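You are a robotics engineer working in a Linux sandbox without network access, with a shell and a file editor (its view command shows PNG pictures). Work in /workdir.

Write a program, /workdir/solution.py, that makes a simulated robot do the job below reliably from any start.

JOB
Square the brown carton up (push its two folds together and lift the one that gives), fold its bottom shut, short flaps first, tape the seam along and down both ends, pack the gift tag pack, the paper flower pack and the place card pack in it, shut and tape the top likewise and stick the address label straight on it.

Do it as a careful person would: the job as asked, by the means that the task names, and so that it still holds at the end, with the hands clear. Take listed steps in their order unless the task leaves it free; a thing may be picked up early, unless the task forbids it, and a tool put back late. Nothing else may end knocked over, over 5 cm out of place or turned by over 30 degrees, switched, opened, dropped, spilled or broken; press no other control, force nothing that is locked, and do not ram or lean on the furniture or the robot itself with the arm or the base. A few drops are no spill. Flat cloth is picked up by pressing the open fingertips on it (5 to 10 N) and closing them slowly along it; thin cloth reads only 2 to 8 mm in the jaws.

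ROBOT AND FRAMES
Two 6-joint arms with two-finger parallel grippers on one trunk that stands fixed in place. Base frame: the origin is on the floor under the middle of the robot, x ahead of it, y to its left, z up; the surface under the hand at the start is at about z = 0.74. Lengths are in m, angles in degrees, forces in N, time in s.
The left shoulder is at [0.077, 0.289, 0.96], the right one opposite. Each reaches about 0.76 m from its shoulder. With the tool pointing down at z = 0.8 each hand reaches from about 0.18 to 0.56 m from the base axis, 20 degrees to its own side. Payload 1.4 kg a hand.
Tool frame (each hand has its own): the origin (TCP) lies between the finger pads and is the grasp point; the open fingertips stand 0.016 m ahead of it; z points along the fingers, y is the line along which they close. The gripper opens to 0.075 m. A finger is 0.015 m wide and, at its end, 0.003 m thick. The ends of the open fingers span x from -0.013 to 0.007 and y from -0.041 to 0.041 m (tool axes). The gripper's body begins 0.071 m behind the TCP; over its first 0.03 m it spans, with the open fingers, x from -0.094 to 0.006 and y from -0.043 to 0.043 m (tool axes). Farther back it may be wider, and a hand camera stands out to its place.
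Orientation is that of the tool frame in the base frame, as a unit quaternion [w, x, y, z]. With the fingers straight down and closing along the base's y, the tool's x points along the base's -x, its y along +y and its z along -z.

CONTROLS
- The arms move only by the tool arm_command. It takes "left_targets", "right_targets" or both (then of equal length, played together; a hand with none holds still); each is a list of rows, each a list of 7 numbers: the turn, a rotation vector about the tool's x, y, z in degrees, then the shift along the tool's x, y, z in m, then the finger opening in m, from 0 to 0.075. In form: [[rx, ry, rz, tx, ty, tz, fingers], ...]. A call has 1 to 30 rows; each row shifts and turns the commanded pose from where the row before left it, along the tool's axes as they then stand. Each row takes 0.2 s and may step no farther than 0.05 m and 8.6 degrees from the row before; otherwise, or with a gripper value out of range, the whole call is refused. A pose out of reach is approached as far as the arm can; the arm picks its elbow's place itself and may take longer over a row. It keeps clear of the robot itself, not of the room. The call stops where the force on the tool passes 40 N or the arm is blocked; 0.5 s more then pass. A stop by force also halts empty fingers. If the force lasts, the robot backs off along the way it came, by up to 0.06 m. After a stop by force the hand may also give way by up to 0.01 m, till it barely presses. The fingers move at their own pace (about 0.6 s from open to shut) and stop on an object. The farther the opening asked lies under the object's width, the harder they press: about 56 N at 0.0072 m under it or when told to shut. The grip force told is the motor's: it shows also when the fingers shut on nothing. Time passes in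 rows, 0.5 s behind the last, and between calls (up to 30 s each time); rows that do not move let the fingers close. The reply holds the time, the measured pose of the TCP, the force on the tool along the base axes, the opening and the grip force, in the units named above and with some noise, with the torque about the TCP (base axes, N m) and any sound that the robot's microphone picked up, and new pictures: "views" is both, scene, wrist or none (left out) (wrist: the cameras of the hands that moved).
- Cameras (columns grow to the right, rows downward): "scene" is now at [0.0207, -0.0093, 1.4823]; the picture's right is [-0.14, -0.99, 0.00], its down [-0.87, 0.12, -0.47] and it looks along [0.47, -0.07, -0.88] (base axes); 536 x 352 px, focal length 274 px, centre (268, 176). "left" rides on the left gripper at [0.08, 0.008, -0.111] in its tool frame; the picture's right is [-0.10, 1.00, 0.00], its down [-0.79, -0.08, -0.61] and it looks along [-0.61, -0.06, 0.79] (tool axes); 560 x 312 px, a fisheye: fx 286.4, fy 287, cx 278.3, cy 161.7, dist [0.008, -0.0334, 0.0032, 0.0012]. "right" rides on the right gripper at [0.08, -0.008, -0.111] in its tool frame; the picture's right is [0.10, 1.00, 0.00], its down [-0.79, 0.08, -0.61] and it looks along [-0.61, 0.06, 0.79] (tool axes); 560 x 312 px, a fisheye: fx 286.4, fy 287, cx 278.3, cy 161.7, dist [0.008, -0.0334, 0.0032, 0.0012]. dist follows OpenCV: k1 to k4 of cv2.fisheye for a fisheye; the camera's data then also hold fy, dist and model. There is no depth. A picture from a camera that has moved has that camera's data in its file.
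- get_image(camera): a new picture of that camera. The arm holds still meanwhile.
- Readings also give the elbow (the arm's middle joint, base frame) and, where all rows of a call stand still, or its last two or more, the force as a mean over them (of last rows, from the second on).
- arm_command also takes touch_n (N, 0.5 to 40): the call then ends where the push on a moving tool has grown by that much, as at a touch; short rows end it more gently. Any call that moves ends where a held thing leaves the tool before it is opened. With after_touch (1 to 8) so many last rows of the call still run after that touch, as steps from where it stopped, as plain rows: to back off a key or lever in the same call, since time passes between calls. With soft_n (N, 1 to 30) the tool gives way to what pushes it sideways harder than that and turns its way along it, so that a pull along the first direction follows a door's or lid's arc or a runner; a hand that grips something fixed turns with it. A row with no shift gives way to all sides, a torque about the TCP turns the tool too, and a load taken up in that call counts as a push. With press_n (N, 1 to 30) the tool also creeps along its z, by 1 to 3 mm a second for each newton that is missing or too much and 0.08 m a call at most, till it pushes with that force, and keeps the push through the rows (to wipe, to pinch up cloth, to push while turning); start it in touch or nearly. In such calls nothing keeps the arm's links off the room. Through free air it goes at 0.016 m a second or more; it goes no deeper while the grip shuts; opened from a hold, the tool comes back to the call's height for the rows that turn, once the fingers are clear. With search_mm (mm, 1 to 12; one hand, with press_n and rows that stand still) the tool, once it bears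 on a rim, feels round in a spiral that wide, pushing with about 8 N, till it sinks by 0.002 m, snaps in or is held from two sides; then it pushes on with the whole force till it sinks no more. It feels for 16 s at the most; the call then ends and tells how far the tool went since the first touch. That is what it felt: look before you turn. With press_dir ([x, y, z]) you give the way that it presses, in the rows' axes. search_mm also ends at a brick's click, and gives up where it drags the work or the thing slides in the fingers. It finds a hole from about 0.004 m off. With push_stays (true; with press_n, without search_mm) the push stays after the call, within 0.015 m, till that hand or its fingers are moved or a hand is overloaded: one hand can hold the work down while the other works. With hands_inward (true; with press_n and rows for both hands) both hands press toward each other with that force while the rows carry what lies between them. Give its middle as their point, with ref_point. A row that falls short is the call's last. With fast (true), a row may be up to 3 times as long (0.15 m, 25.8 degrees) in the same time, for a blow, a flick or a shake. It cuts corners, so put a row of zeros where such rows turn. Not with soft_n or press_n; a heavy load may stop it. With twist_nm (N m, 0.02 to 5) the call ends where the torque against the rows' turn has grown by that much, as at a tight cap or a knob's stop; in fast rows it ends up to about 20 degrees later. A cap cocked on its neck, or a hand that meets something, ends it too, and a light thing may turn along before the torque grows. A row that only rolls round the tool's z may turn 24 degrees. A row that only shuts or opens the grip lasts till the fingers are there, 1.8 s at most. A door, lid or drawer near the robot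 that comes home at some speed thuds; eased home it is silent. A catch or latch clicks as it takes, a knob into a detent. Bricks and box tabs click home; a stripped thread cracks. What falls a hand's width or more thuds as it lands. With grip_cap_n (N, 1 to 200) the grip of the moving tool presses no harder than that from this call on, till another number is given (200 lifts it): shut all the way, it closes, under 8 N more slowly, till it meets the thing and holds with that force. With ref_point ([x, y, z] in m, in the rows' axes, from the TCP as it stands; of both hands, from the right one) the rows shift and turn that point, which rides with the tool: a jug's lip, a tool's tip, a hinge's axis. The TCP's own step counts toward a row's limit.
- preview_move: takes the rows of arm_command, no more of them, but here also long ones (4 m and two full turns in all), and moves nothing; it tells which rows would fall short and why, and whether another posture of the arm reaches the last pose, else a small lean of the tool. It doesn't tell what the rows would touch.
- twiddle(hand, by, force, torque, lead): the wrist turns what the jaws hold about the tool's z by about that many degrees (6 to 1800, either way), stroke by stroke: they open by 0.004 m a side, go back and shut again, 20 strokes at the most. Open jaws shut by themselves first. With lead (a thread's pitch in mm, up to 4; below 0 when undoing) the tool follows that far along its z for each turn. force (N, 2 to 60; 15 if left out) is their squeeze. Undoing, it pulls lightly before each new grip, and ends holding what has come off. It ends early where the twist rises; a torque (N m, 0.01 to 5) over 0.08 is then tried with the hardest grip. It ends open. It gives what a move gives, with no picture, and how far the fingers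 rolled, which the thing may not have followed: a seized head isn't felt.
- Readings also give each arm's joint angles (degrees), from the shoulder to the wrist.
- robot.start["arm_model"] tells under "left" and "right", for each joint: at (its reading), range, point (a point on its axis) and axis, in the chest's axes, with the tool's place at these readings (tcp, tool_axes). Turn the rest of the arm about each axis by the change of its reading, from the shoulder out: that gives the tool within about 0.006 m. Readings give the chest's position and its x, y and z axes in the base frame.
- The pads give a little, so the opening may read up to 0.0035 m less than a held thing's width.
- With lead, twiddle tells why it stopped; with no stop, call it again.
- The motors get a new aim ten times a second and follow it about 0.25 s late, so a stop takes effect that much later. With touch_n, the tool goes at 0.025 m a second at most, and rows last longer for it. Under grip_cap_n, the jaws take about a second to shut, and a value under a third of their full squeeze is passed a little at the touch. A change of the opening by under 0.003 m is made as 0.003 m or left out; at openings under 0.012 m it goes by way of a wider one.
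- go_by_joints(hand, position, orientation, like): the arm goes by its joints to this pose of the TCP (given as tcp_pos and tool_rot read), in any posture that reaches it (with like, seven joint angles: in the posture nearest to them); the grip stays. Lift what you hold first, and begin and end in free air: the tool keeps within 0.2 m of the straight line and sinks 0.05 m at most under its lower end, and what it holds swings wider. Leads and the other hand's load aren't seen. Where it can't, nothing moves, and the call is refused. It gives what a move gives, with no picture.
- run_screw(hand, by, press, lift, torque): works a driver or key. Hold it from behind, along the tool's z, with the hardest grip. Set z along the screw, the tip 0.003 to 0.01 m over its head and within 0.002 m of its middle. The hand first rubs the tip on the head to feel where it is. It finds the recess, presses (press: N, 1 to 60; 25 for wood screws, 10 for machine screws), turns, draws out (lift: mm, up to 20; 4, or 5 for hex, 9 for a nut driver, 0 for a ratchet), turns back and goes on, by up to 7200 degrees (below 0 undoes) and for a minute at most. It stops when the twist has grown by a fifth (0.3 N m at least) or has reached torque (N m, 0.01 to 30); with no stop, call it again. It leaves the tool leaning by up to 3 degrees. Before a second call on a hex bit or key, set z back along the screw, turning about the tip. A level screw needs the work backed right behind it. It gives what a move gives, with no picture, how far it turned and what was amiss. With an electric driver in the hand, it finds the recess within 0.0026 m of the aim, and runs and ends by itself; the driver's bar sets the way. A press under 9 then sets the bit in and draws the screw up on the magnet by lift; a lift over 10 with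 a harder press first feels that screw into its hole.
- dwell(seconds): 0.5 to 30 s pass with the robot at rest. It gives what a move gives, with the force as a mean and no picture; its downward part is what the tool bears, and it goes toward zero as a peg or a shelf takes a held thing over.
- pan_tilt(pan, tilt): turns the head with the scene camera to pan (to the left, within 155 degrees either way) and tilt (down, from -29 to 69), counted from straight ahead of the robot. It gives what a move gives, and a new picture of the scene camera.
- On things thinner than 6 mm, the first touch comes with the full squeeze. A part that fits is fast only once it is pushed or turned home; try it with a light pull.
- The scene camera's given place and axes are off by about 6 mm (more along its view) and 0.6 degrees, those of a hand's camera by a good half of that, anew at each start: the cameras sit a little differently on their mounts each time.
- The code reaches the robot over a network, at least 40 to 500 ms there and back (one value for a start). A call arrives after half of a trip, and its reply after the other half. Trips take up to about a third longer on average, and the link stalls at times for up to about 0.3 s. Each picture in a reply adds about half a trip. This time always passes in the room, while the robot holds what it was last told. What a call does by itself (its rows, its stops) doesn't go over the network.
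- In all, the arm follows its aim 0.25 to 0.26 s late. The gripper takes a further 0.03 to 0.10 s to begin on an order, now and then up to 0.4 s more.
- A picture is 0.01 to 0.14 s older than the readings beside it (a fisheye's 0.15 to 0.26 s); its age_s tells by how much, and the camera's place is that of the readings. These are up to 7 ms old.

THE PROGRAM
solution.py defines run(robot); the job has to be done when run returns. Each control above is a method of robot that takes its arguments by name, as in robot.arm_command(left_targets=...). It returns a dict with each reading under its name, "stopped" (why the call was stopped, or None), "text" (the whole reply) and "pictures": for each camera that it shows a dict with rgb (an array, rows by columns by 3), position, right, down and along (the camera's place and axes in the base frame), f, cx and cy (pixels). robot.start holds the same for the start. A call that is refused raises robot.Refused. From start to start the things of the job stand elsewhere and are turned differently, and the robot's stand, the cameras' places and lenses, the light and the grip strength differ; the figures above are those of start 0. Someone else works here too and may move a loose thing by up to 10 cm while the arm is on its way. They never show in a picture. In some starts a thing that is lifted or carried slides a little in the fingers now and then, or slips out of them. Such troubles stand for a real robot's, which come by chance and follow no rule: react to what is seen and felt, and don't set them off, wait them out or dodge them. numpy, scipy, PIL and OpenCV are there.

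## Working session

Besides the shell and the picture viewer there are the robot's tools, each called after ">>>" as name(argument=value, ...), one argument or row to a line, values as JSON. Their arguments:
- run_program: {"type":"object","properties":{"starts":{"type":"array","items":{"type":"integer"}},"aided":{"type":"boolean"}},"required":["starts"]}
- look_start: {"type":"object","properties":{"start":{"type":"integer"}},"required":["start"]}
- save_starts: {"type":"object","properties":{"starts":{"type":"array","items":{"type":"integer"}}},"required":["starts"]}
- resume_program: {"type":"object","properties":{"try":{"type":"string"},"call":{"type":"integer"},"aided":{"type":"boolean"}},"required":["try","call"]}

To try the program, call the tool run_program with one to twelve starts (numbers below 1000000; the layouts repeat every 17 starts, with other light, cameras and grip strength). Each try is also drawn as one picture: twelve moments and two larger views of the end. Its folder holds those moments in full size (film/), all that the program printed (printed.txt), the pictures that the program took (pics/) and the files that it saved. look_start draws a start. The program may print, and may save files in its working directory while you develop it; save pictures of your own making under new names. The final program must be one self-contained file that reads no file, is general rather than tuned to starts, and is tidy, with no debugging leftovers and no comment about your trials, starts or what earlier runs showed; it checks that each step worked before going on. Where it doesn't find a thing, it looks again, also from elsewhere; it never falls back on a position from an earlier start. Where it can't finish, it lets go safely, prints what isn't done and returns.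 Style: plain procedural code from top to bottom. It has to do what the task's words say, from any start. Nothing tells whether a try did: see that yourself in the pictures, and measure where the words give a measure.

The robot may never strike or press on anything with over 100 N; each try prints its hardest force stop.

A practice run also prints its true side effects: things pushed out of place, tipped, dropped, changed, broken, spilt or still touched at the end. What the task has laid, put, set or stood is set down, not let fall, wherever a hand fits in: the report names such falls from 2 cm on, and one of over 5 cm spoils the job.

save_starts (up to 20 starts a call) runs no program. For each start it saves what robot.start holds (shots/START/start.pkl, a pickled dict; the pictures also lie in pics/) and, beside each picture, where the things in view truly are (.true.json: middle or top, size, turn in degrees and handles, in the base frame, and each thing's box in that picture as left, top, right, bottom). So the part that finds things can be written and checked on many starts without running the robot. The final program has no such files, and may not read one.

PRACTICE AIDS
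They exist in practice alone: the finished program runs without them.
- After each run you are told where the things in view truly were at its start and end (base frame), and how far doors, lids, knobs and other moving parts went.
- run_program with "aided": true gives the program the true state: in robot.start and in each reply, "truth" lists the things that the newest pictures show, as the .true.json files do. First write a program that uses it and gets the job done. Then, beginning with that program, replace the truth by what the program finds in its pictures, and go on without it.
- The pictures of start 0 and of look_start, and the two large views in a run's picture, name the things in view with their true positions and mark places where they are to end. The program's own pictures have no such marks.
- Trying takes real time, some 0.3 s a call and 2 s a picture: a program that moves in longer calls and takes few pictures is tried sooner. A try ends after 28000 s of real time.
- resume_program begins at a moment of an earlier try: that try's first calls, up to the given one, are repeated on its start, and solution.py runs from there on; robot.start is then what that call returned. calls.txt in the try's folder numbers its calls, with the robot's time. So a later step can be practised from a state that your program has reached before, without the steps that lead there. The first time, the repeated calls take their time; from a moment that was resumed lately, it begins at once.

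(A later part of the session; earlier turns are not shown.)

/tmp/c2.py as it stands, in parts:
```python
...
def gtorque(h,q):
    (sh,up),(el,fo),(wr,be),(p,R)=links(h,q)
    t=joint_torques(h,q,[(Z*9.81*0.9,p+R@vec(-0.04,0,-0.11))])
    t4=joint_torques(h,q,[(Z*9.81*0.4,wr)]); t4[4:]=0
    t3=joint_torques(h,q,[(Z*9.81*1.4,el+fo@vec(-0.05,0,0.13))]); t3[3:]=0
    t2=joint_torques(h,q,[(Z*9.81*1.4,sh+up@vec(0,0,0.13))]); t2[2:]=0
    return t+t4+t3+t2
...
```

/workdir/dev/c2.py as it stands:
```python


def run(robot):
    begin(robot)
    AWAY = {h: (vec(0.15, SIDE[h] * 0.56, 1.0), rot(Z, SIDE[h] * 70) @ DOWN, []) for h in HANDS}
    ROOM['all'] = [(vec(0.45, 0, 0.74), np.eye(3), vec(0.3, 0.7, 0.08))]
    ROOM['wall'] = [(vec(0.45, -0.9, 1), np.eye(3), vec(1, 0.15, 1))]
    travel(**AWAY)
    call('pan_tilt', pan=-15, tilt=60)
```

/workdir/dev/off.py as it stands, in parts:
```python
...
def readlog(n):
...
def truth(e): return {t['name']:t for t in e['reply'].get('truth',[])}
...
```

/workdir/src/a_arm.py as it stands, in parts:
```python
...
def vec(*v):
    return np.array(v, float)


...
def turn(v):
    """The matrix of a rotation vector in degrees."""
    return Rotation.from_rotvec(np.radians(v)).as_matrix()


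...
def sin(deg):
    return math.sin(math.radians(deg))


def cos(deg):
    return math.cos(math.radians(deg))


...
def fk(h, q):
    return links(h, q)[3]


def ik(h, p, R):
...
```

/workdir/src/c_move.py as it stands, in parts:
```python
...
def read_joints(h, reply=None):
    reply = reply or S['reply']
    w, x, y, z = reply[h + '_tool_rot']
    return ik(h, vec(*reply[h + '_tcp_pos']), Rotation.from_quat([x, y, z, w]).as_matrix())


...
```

View /workdir/pics/a.png

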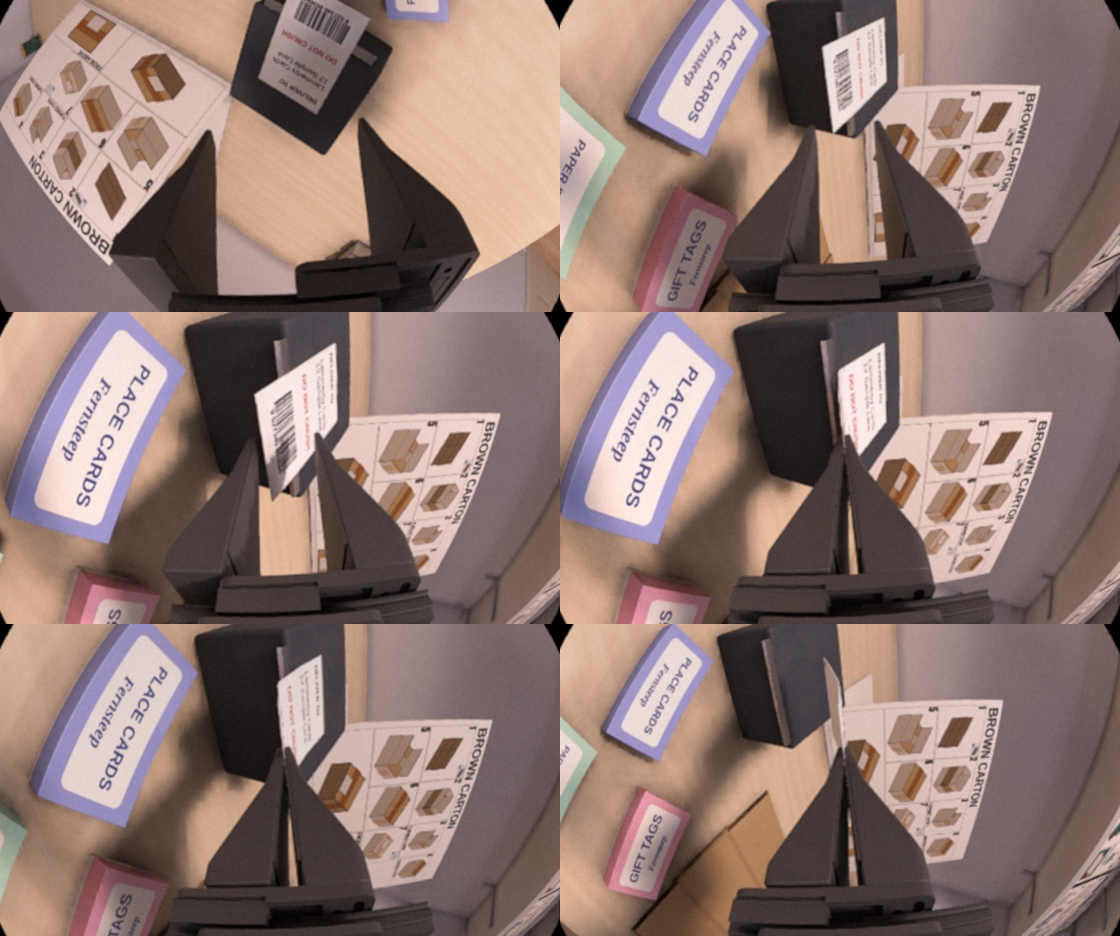

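```bash
cd /workdir; cat > /tmp/c13.py <<'E'
exec(open('/workdir/dev/off.py').read())
exec(open('/tmp/c2.py').read().split("for run in")[0].split('\n',2)[2])
L=readlog('064_start34')
for h,n in (('right','gift tag pack'),('left','paper flower pack')):
    E=[(read_joints(h,e['reply']),truth(e)[n]) for e in L if h in e['pics'] and n in truth(e)]
    print(h,len(E),E[0][1],[e['reply'][h+'_finger_gap'] for e in L if h in e['pics']][::12])
    if h=='left': break
    Q=np.array([e[0] for e in E]); C=np.array([e[1]['centre'] for e in E]); T=np.array([gtorque(h,q) for q in Q]); tl=np.array([e[1]['tilt'] for e in E])
    for name,sg in (('zero',[1e-4]*12),('grav',[3]*6+[1e-4]*6),('play',[1e-4]*6+[1]*6),('both',[3]*6+[1]*6)):
        sp=np.r_[[1,1,1,3,3,4],[20]*3,sg,5,5]
        def f(x):
            p,R=fk(h,Q+x[:6]-x[9:15]*T/vec(1,8,5,1,1,0.3)-x[15:21]*np.tanh(T/0.05))
            up=R@turn(vec(x[21],x[22],0))@-Z
            return np.r_[((p+R@x[6:9]/1000-C)*1000).ravel(),(np.degrees(np.arccos(up[:,2]))-tl)*1.5,x/sp]
        r=least_squares(f,np.zeros(23),x_scale=sp); e=r.fun[:3*len(Q)].reshape(-1,3)
        print(name,e.std(0).round(1),abs(e).max(0).round(1),(r.fun[3*len(Q):4*len(Q)]/1.5).std().round(2),r.x[:6].round(2),r.x[6:9].round(1),r.x[9:21].round(2),r.x[21:].round(1))
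    print(T.min(0).round(1),T.max(0).round(1))
E
python3 /tmp/c13.py
```

```text
right 36 {'name': 'gift tag pack', 'centre': [0.524, -0.111, 0.962], 'size': [0.092, 0.056, 0.024], 'yaw': 2.0, 'tilt': 40, 'foot_top_z': [0.927, 0.996]} [0.054, 0.0538, 0.0538]
zero [3.3 6.3 4.2] [11.1 12.9 10.1] 2.23 [-0.63  2.26 -2.74  4.91 -0.    0.06] [ 8.9  2.  16. ] [-0. -0.  0.  0.  0.  0. -0.  0. -0.  0.  0.  0.] [  0.5 -13.8]
grav [3.4 6.3 2.6] [12.3 12.9  7.2] 2.17 [-0.59  3.56 -4.59  4.5   0.13  0.06] [ 9.1  1.8 15.7] [-0.   -1.08  1.49  0.87  1.54 13.14  0.    0.   -0.    0.   -0.    0.  ] [  0.6 -13.9]
play [3.3 6.2 3.8] [11.4 14.8  9.8] 2.27 [-0.6   0.94 -1.36  4.4   0.05  0.06] [ 9.2  1.9 16.9] [ 0.   -0.    0.    0.    0.    0.    0.    0.94 -1.36  0.97  0.55  3.5 ] [  0.6 -13.9]
both [3.5 6.2 2.6] [12.6 13.1  7.2] 2.18 [-0.58  1.79 -2.32  4.51  0.15  0.06] [ 9.2  1.9 15.7] [-0.   -1.1   1.49  0.63  1.9   4.94  0.    1.79 -2.32  0.23 -0.12  2.78] [  0.6 -13.8]
[  0.  -14.4  -6.4  -1.4  -0.4  -0. ] [ 0.  -1.3 -2.7  0.6  0.5  0. ]
left 36 {'name': 'paper flower pack', 'centre': [0.309, 0.193, 0.757], 'size': [0.08, 0.056, 0.034], 'yaw': -163.0, 'tilt': 0, 'foot_top_z': [0.74, 0.774]} [0.0, 0.0, 0.0]
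```

```bash
cd /workdir; cat >> /tmp/c13.py <<'E'
h,n='right','gift tag pack'
E=[(read_joints(h,e['reply']),truth(e)[n]) for e in L if h in e['pics'] and n in truth(e)]
p,R=fk(h,Q+vec(-0.27, -0.07, 0.35, 3.6, -0.5, 1.16))
for k in range(0,36): print(k,((C[k]-p[k])@R[k]*1000).round().astype(int),((C[k]-p[k]-R[k]@vec(0,0,.008))*1000).round().astype(int),tl[k],round(np.degrees(np.arccos(-R[k][2,2]))),Q[k].round().astype(int)) if k%2==0 or k<6 else 0
E
python3 /tmp/c13.py | tail -21
```

```text
0 [ 3 -6  8] [-2 -5 -4] 40 40 [10 55 34 72 53  7]
1 [  7 -15   1] [  8 -12 -11] 60 60 [ 35  32  87  64  31 -34]
2 [  6 -11  13] [ 7 -9 -8] 36 32 [ 27 -14 122  38  78 -19]
3 [-7 -5  6] [ 8 -2  1] 57 62 [-18  16 116  52 153 -26]
4 [  4 -15  18] [16 -7  4] 54 65 [ 24  44  82  54 155 -66]
5 [10 -4 27] [21 -5 -3] 41 53 [ 76  19 101  54 143 -69]
6 [21  3 23] [ 22  -6 -11] 39 40 [  41   24  106    7   85 -106]
8 [10  5 26] [ 15  -6 -13] 72 69 [ 37  67  33  10 118 -67]
10 [ 4 10 28] [ 18 -11  -7] 100 98 [-13  52 101 -74 102 -81]
12 [-2 -2 29] [18 -9 -1] 78 83 [ 40  20 156 -66 162 -89]
14 [ 1 14 22] [ 15  -3 -12] 80 68 [-21 -15 155 -26 128 -10]
16 [ 5 -5 27] [ 13   7 -13] 74 67 [ 35  27  96 -14 103  64]
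18 [-5  2 19] [ 9  7 -4] 65 73 [15 70 51 -8 39 98]
20 [  0 -11  23] [13  9 -9] 100 98 [ 25  52 108 -82  72  78]
22 [  4 -16  11] [ 10   3 -13] 94 83 [ 27  27 110 -33  23  20]
24 [12 14 20] [22  4  3] 44 58 [-29 -26 154  36  33 109]
26 [ 7 17 13] [ 16   4 -10] 44 28 [  7   6 115  67 116  98]
28 [12 13 17] [ 15  -1 -12] 74 59 [  4  45  52  74 149  93]
30 [18 -9 23] [24  4 -7] 96 96 [ 33  69  65 -68 163  72]
32 [ 9  5 28] [ 19   3 -11] 64 56 [ 39 -25 154  12 136 107]
34 [ 18 -13  17] [ 17   4 -16] 103 88 [ 48   0 158 -70  66  -9]
```

```bash
cd /workdir; sed -i 's/if h in e\[.pics.\] and n in truth(e)\]$/if h in e["pics"] and n in truth(e)][7:]/' /tmp/c13.py; sed -i '/^h,n=/,$d' /tmp/c13.py; cat >> /tmp/c13.py <<'E'
print(np.c_[e.round(),Q.round(),T[:,3:5].round(2)][::2])
E
python3 /tmp/c13.py
```

```text
right 29 {'name': 'gift tag pack', 'centre': [0.487, -0.301, 0.936], 'size': [0.092, 0.056, 0.024], 'yaw': 111.0, 'tilt': 41, 'foot_top_z': [0.892, 0.98]} [0.054, 0.0538, 0.0538]
zero [2.7 6.1 3.8] [ 9.9 12.3  8.6] 0.86 [-0.64  2.17 -2.5   4.65 -0.47  0.07] [ 8.3  2.2 17.3] [ 0. -0.  0.  0.  0.  0. -0.  0. -0.  0.  0.  0.] [  0.2 -15.3]
grav [2.7 6.1 2.4] [11.4 12.4  4.4] 0.86 [-0.62  3.41 -3.82  3.78 -0.43  0.05] [ 8.   1.7 16.8] [ 0.   -0.96  1.08  1.02  0.17  9.3  -0.    0.   -0.    0.   -0.    0.  ] [  0.3 -15.3]
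play [2.8 6.  3.5] [10.8 12.6  7.4] 1.0 [-0.62  0.96 -1.24  3.98 -0.44  0.06] [ 8.4  1.9 17.8] [-0.   -0.    0.    0.    0.    0.    0.    0.96 -1.24  0.9   0.22  3.04] [  0.3 -15.2]
both [2.7 6.1 2.3] [11.7 12.6  4.3] 0.92 [-0.61  1.71 -1.94  3.79 -0.42  0.05] [ 8.1  1.7 16.8] [-0.   -0.98  1.11  0.91  0.64  3.64  0.    1.71 -1.94  0.09 -0.12  2.19] [  0.3 -15.2]
[  0.  -14.4  -6.4  -1.4  -0.4  -0. ] [ 0.  -1.3 -2.7  0.6  0.4  0. ]
left 29 {'name': 'paper flower pack', 'centre': [0.309, 0.193, 0.757], 'size': [0.08, 0.056, 0.034], 'yaw': -163.0, 'tilt': 0, 'foot_top_z': [0.74, 0.774]} [0.0, 0.0, 0.0]
[[  -4.     -1.     -4.     -5.     19.     90.     58.     63.   -107.     -0.33   -0.19]
 [  -6.     -3.     -1.     35.     72.     63.    -62.    156.    -77.     -1.07   -0.14]
 [  -0.      6.     -2.     34.     39.    133.    -76.     85.   -107.     -1.44   -0.  ]
 [  -7.      8.      3.     71.    -24.    157.     -3.    145.    -96.     -0.92    0.28]
 [  -2.      6.      1.     52.      5.    142.    -53.    153.     41.     -1.18    0.03]
 [  -7.     -5.     -4.    -30.     29.     95.      5.     74.     87.     -1.11   -0.11]
 [  -8.     -5.      1.    -29.     71.     63.    -64.     39.     78.     -1.16    0.14]
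 [  -1.     -4.     -2.    -20.     23.    140.    -75.     42.     58.     -1.26    0.02]
 [  -2.      8.      2.     22.    -12.    153.    -14.     49.     73.     -1.03   -0.21]
 [  -2.      9.     -3.     20.     31.    113.     65.     35.     98.      0.59   -0.37]
 [  -5.     10.      1.     58.     28.     73.     72.    102.     71.     -0.16    0.07]
 [ -12.     -8.     -1.     -4.     53.     62.     -3.    161.     57.     -1.04    0.17]
 [  -8.     -9.     -3.    -13.     45.    118.    -63.    145.    105.     -1.24    0.07]
 [  -4.      7.      3.     64.     13.    107.     30.    159.    109.     -0.59    0.39]
 [  -0.      4.     -0.     10.     -2.    151.    -38.     17.   -108.     -1.05   -0.16]]
```

```bash
cd /workdir; cat > /tmp/c14.py <<'E'
exec(open('/workdir/dev/off.py').read())
exec(open('/tmp/c2.py').read().split("for run in")[0].split('\n',2)[2])
L=readlog('064_start34')
h,n='right','gift tag pack'
def paths(L,h):
    q=None; out=[]
    for a,e in zip([None]+L,L):
        way=[]
        if e['name']=='arm_command' and h+'_targets' in e['kw']:
            rows=np.array(e['kw'][h+'_targets']); p,R=fk(h,read_joints(h,e['reply']))
            for r in rows[::-1]:
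                way.append(ik(h,p,R)); R=R@turn(r[:3]).T; p=p-R@r[3:6]
        out.append(way[::-1])
    return out
W=paths(L,h)
def slack(b):
    s=np.zeros(6); q=None; out=[]
    for way in W:
        for x in way:
            if q is not None: s=np.clip(s-(x-q),-b,b)
            q=x
        out.append(s/b)
    return np.array(out)
I=[k for k,e in enumerate(L) if h in e['pics'] and n in truth(e)][7:]
Q=np.array([read_joints(h,L[k]['reply']) for k in I]); C=np.array([truth(L[k])[n]['centre'] for k in I]); T=np.array([gtorque(h,q) for q in Q]); tl=np.array([truth(L[k])[n]['tilt'] for k in I])
SL=slack(0.8)[I]
o=[1e-4]*6
for name,sg in (('hyst',o+o+[1]*6+o*2),('hyst+grav',[3]*5+[1e-4]+o+[1]*6+o*2),('hyst+grav+play',[3]*5+[1e-4]+[1]*6+[1]*6+o*2),('ecc+grav',[3]*5+[1e-4]+o+o+[1]*12),('all',[3]*5+[1e-4]+[1]*12+[1]*12)):
    sp=np.r_[[1,1,1,3,3,4],[20]*3,sg,20,20]
    def f(x):
        g=x[9:-2].reshape(5,6)
        p,R=fk(h,Q+x[:6]-g[0]*T/vec(1,8,5,1,1,0.3)-g[1]*np.tanh(T/0.05)+g[2]*SL+g[3]*np.sin(np.radians(Q))+g[4]*np.cos(np.radians(Q)))
        up=R@turn(vec(x[-2],x[-1],0))@-Z
        return np.r_[((p+R@x[6:9]/1000-C)*1000).ravel(),(np.degrees(np.arccos(up[:,2]))-tl)*1.5,x/sp]
    r=least_squares(f,np.zeros(len(sp)),x_scale=sp); e=r.fun[:3*len(Q)].reshape(-1,3)
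    print(name,e.std(0).round(1),abs(e).max(0).round(1),(r.fun[3*len(Q):4*len(Q)]/1.5).std().round(2),r.x[:6].round(2),r.x[6:9].round(1),r.x[-2:].round(1)); g=r.x[9:-2].reshape(5,6); print(g[abs(g).max(1)>0.01].round(2))
E
python3 /tmp/c14.py
```

```text
hyst [2.7 5.4 3.9] [ 8.7 13.8  9. ] 0.87 [-0.66  2.21 -2.5   4.6  -0.48  0.04] [ 8.2  1.4 17.2] [  0.4 -15.4]
[[0.47 0.11 0.1  0.28 0.15 0.09]]
hyst+grav [2.8 5.4 2.2] [ 9.3 13.8  5. ] 0.8 [-0.64  3.83 -3.8   4.06 -0.41  0.05] [ 7.6  1.6 16.4] [  0.3 -15.5]
[[-0.   -1.21  0.88  0.89 -0.13  0.  ]
 [ 0.47 -0.17 -0.04  0.06  0.16  0.1 ]]
hyst+grav+play [2.9 5.3 2.2] [10.  14.   4.9] 0.9 [-0.63  1.86 -1.89  4.06 -0.4   0.05] [ 7.7  1.6 16.6] [  0.3 -15.4]
[[-0.   -1.21  0.89  0.77 -0.25  0.  ]
 [ 0.    1.86 -1.89  0.11  0.09  2.62]
 [ 0.46 -0.18 -0.04  0.11  0.17 -0.15]]
ecc+grav [2.5 2.8 1.7] [5.6 7.2 3.5] 1.05 [-1.4   1.43 -3.68  4.63 -0.37  0.05] [ 7.6  1.7 16.2] [  0.4 -15.7]
[[-0.    2.14  1.64  0.76 -3.81  0.  ]
 [-1.36 -3.3  -0.33 -0.67 -0.11  0.02]
 [ 1.19 -0.56 -0.45 -2.02  2.49  0.42]]
all [2.3 2.7 1.7] [4.9 6.9 3.5] 1.09 [-1.36  0.89 -1.93  4.93 -0.45  0.06] [ 7.6  1.9 16.6] [  0.3 -15.7]
[[-0.    1.8   1.76  0.51 -4.29  0.  ]
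 [-0.    0.89 -1.93  0.19  0.17  2.47]
 [ 0.05 -0.13  0.07 -0.18  0.03 -0.49]
 [-1.29 -3.05 -0.2  -0.95  0.06  0.75]
 [ 1.14 -0.87 -0.56 -2.37  2.47  0.61]]
```

```bash
cd /workdir; sed -i '/^for name,sg in/,$d' /tmp/c14.py; cat >> /tmp/c14.py <<'E'
def solve(feats,show=True):
    # feats: list of (joint, values, prior)
    sp=np.r_[[1,1,1,3,3,4],[20]*3,20,20,[f[2] for f in feats]]
    def f(x):
        d=np.zeros_like(Q)
        for (j,v,_),c in zip(feats,x[11:]): d[:,j]+=c*v
        p,R=fk(h,Q+x[:6]+d)
        up=R@turn(vec(x[9],x[10],0))@-Z
        return np.r_[((p+R@x[6:9]/1000-C)*1000).ravel(),(np.degrees(np.arccos(up[:,2]))-tl)*1.5,x/sp]
    r=least_squares(f,np.zeros(len(sp)),x_scale=sp); e=r.fun[:3*len(Q)].reshape(-1,3)
    return r,e
r,e=solve([])
p,_=fk(h,Q); rad=(p-(0.06,-0.3,0))[:,:2]; tang=np.c_[-rad[:,1],rad[:,0]]/(rad**2).sum(1)[:,None]
a=np.degrees(-(e[:,:2]*tang).sum(1)/1000)
print([(int(q),round(float(x),1),int(s)) for q,x,s in sorted(zip(Q[:,0],a,SL[:,0]))])
cands={}
for j in range(6):
    cands['hy%d'%j]=[(j,SL[:,j],1)]
    if 0<j<5: cands['g%d'%j]=[(j,-T[:,j]/vec(1,8,5,1,1,0.3)[j],2)]; cands['sg%d'%j]=[(j,-np.tanh(T[:,j]/0.05),1)]
    cands['lin%d'%j]=[(j,(Q[:,j]-Q[:,j].mean())/50,1)]
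    for k in (1,2,3,4,6): cands['h%d_%d'%(k,j)]=[(j,np.sin(np.radians(k*Q[:,j])),1),(j,np.cos(np.radians(k*Q[:,j])),1)]
use=[];names=[]
for it in range(5):
    sc={k:solve(use+v)[0].cost for k,v in cands.items() if k not in names}
    ks=sorted(sc,key=sc.get); names.append(ks[0]); use+=cands[ks[0]]; r,e=solve(use)
    print([(k,round(sc[k])) for k in ks[:4]],e.std(0).round(1),r.x[:6].round(1),r.x[11:].round(2))
E
python3 /tmp/c14.py
```

```text
[(-29, 0.8, 1), (-29, 0.5, 1), (-29, 0.2, 1), (-20, 1.8, 1), (-19, 0.3, 1), (-13, 0.8, 1), (-13, 1.3, 1), (-4, 0.0, 1), (-4, 1.0, 1), (4, 0.8, 1), (6, 0.4, 0), (9, -0.6, 1), (14, -0.3, -1), (20, -1.9, -1), (22, -1.2, 1), (25, -0.4, -1), (27, -1.0, -1), (32, 0.2, -1), (34, -0.5, -1), (34, 0.2, 1), (34, -0.3, 1), (37, 0.1, -1), (39, -1.2, -1), (39, -0.6, -1), (47, -1.4, 1), (52, -0.9, -1), (58, -1.4, -1), (64, -0.8, -1), (70, -1.9, -1)]
[('h1_0', 855), ('lin0', 864), ('h2_0', 866), ('h3_0', 934)] [3.1 4.1 4.3] [-1.5  2.4 -2.8  4.7 -0.6  0.1] [-1.14  1.24]
[('h1_1', 570), ('h2_1', 574), ('h1_2', 619), ('lin1', 625)] [3.4 3.8 1.9] [-1.8  5.2 -3.5  4.9 -0.6  0.1] [-1.22  1.65 -2.43 -1.22]
[('h1_4', 512), ('lin4', 513), ('h2_4', 523), ('h1_2', 541)] [3.2 3.4 2.1] [-1.9  4.5 -3.1  4.8 -0.8  0.1] [-1.25  1.71 -1.94 -1.15  0.38  1.04]
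[('h1_3', 449), ('g3', 451), ('g4', 452), ('lin3', 458)] [2.6 3.3 2.1] [-1.7  3.6 -2.6  4.5 -0.8  0.1] [-1.27  1.48 -1.47 -1.13  0.34  1.61 -1.14  0.59]
[('g4', 403), ('g1', 405), ('h6_0', 417), ('h6_5', 421)] [2.6 3.1 2.1] [-1.4  3.9 -2.4  4.2 -0.6  0.1] [-1.35  1.18 -1.65 -1.34  0.07  2.36 -1.01  0.22 -3.99]
```

```bash
cd /workdir; ls; ls src dev; wc -l src/*.py dev/job.py dev/q4.py dev/mot.py
```

```text
__pycache__
dev
pics
runs
shots
solution.py
src
start0
dev:
b.sh
c1.py
c2.py
c3.py
cam.py
dq.py
dv.py
e1.py
e2.py
e3.py
e4.py
e5.py
e6.py
e7.py
f1.py
f2.py
f3.py
f4.py
geo.py
job.py
kin.py
l1.py
lay.pkl
lay.py
lib0.py
mk.sh
mont.py
mot.py
off.py
p1.py
p2.py
p3.py
p4.py
p5.py
proxy.py
q1.py
q2.py
q3.py
q4.py
s1.py
s2.py
s3.py
s4.py
s5.py
sph.py
sv.py
t1.py
t2.py
t3.py
t4.py
t5.py
v.py
y_dev.py
z_dev.py

src:
a_arm.py
b_plan.py
c_move.py
d_see.py
e_things.py
f_survey.py
  138 src/a_arm.py
   90 src/b_plan.py
  137 src/c_move.py
  227 src/d_see.py
   56 src/e_things.py
  113 src/f_survey.py
  515 dev/job.py
  107 dev/q4.py
  179 dev/mot.py
 1562 total
```

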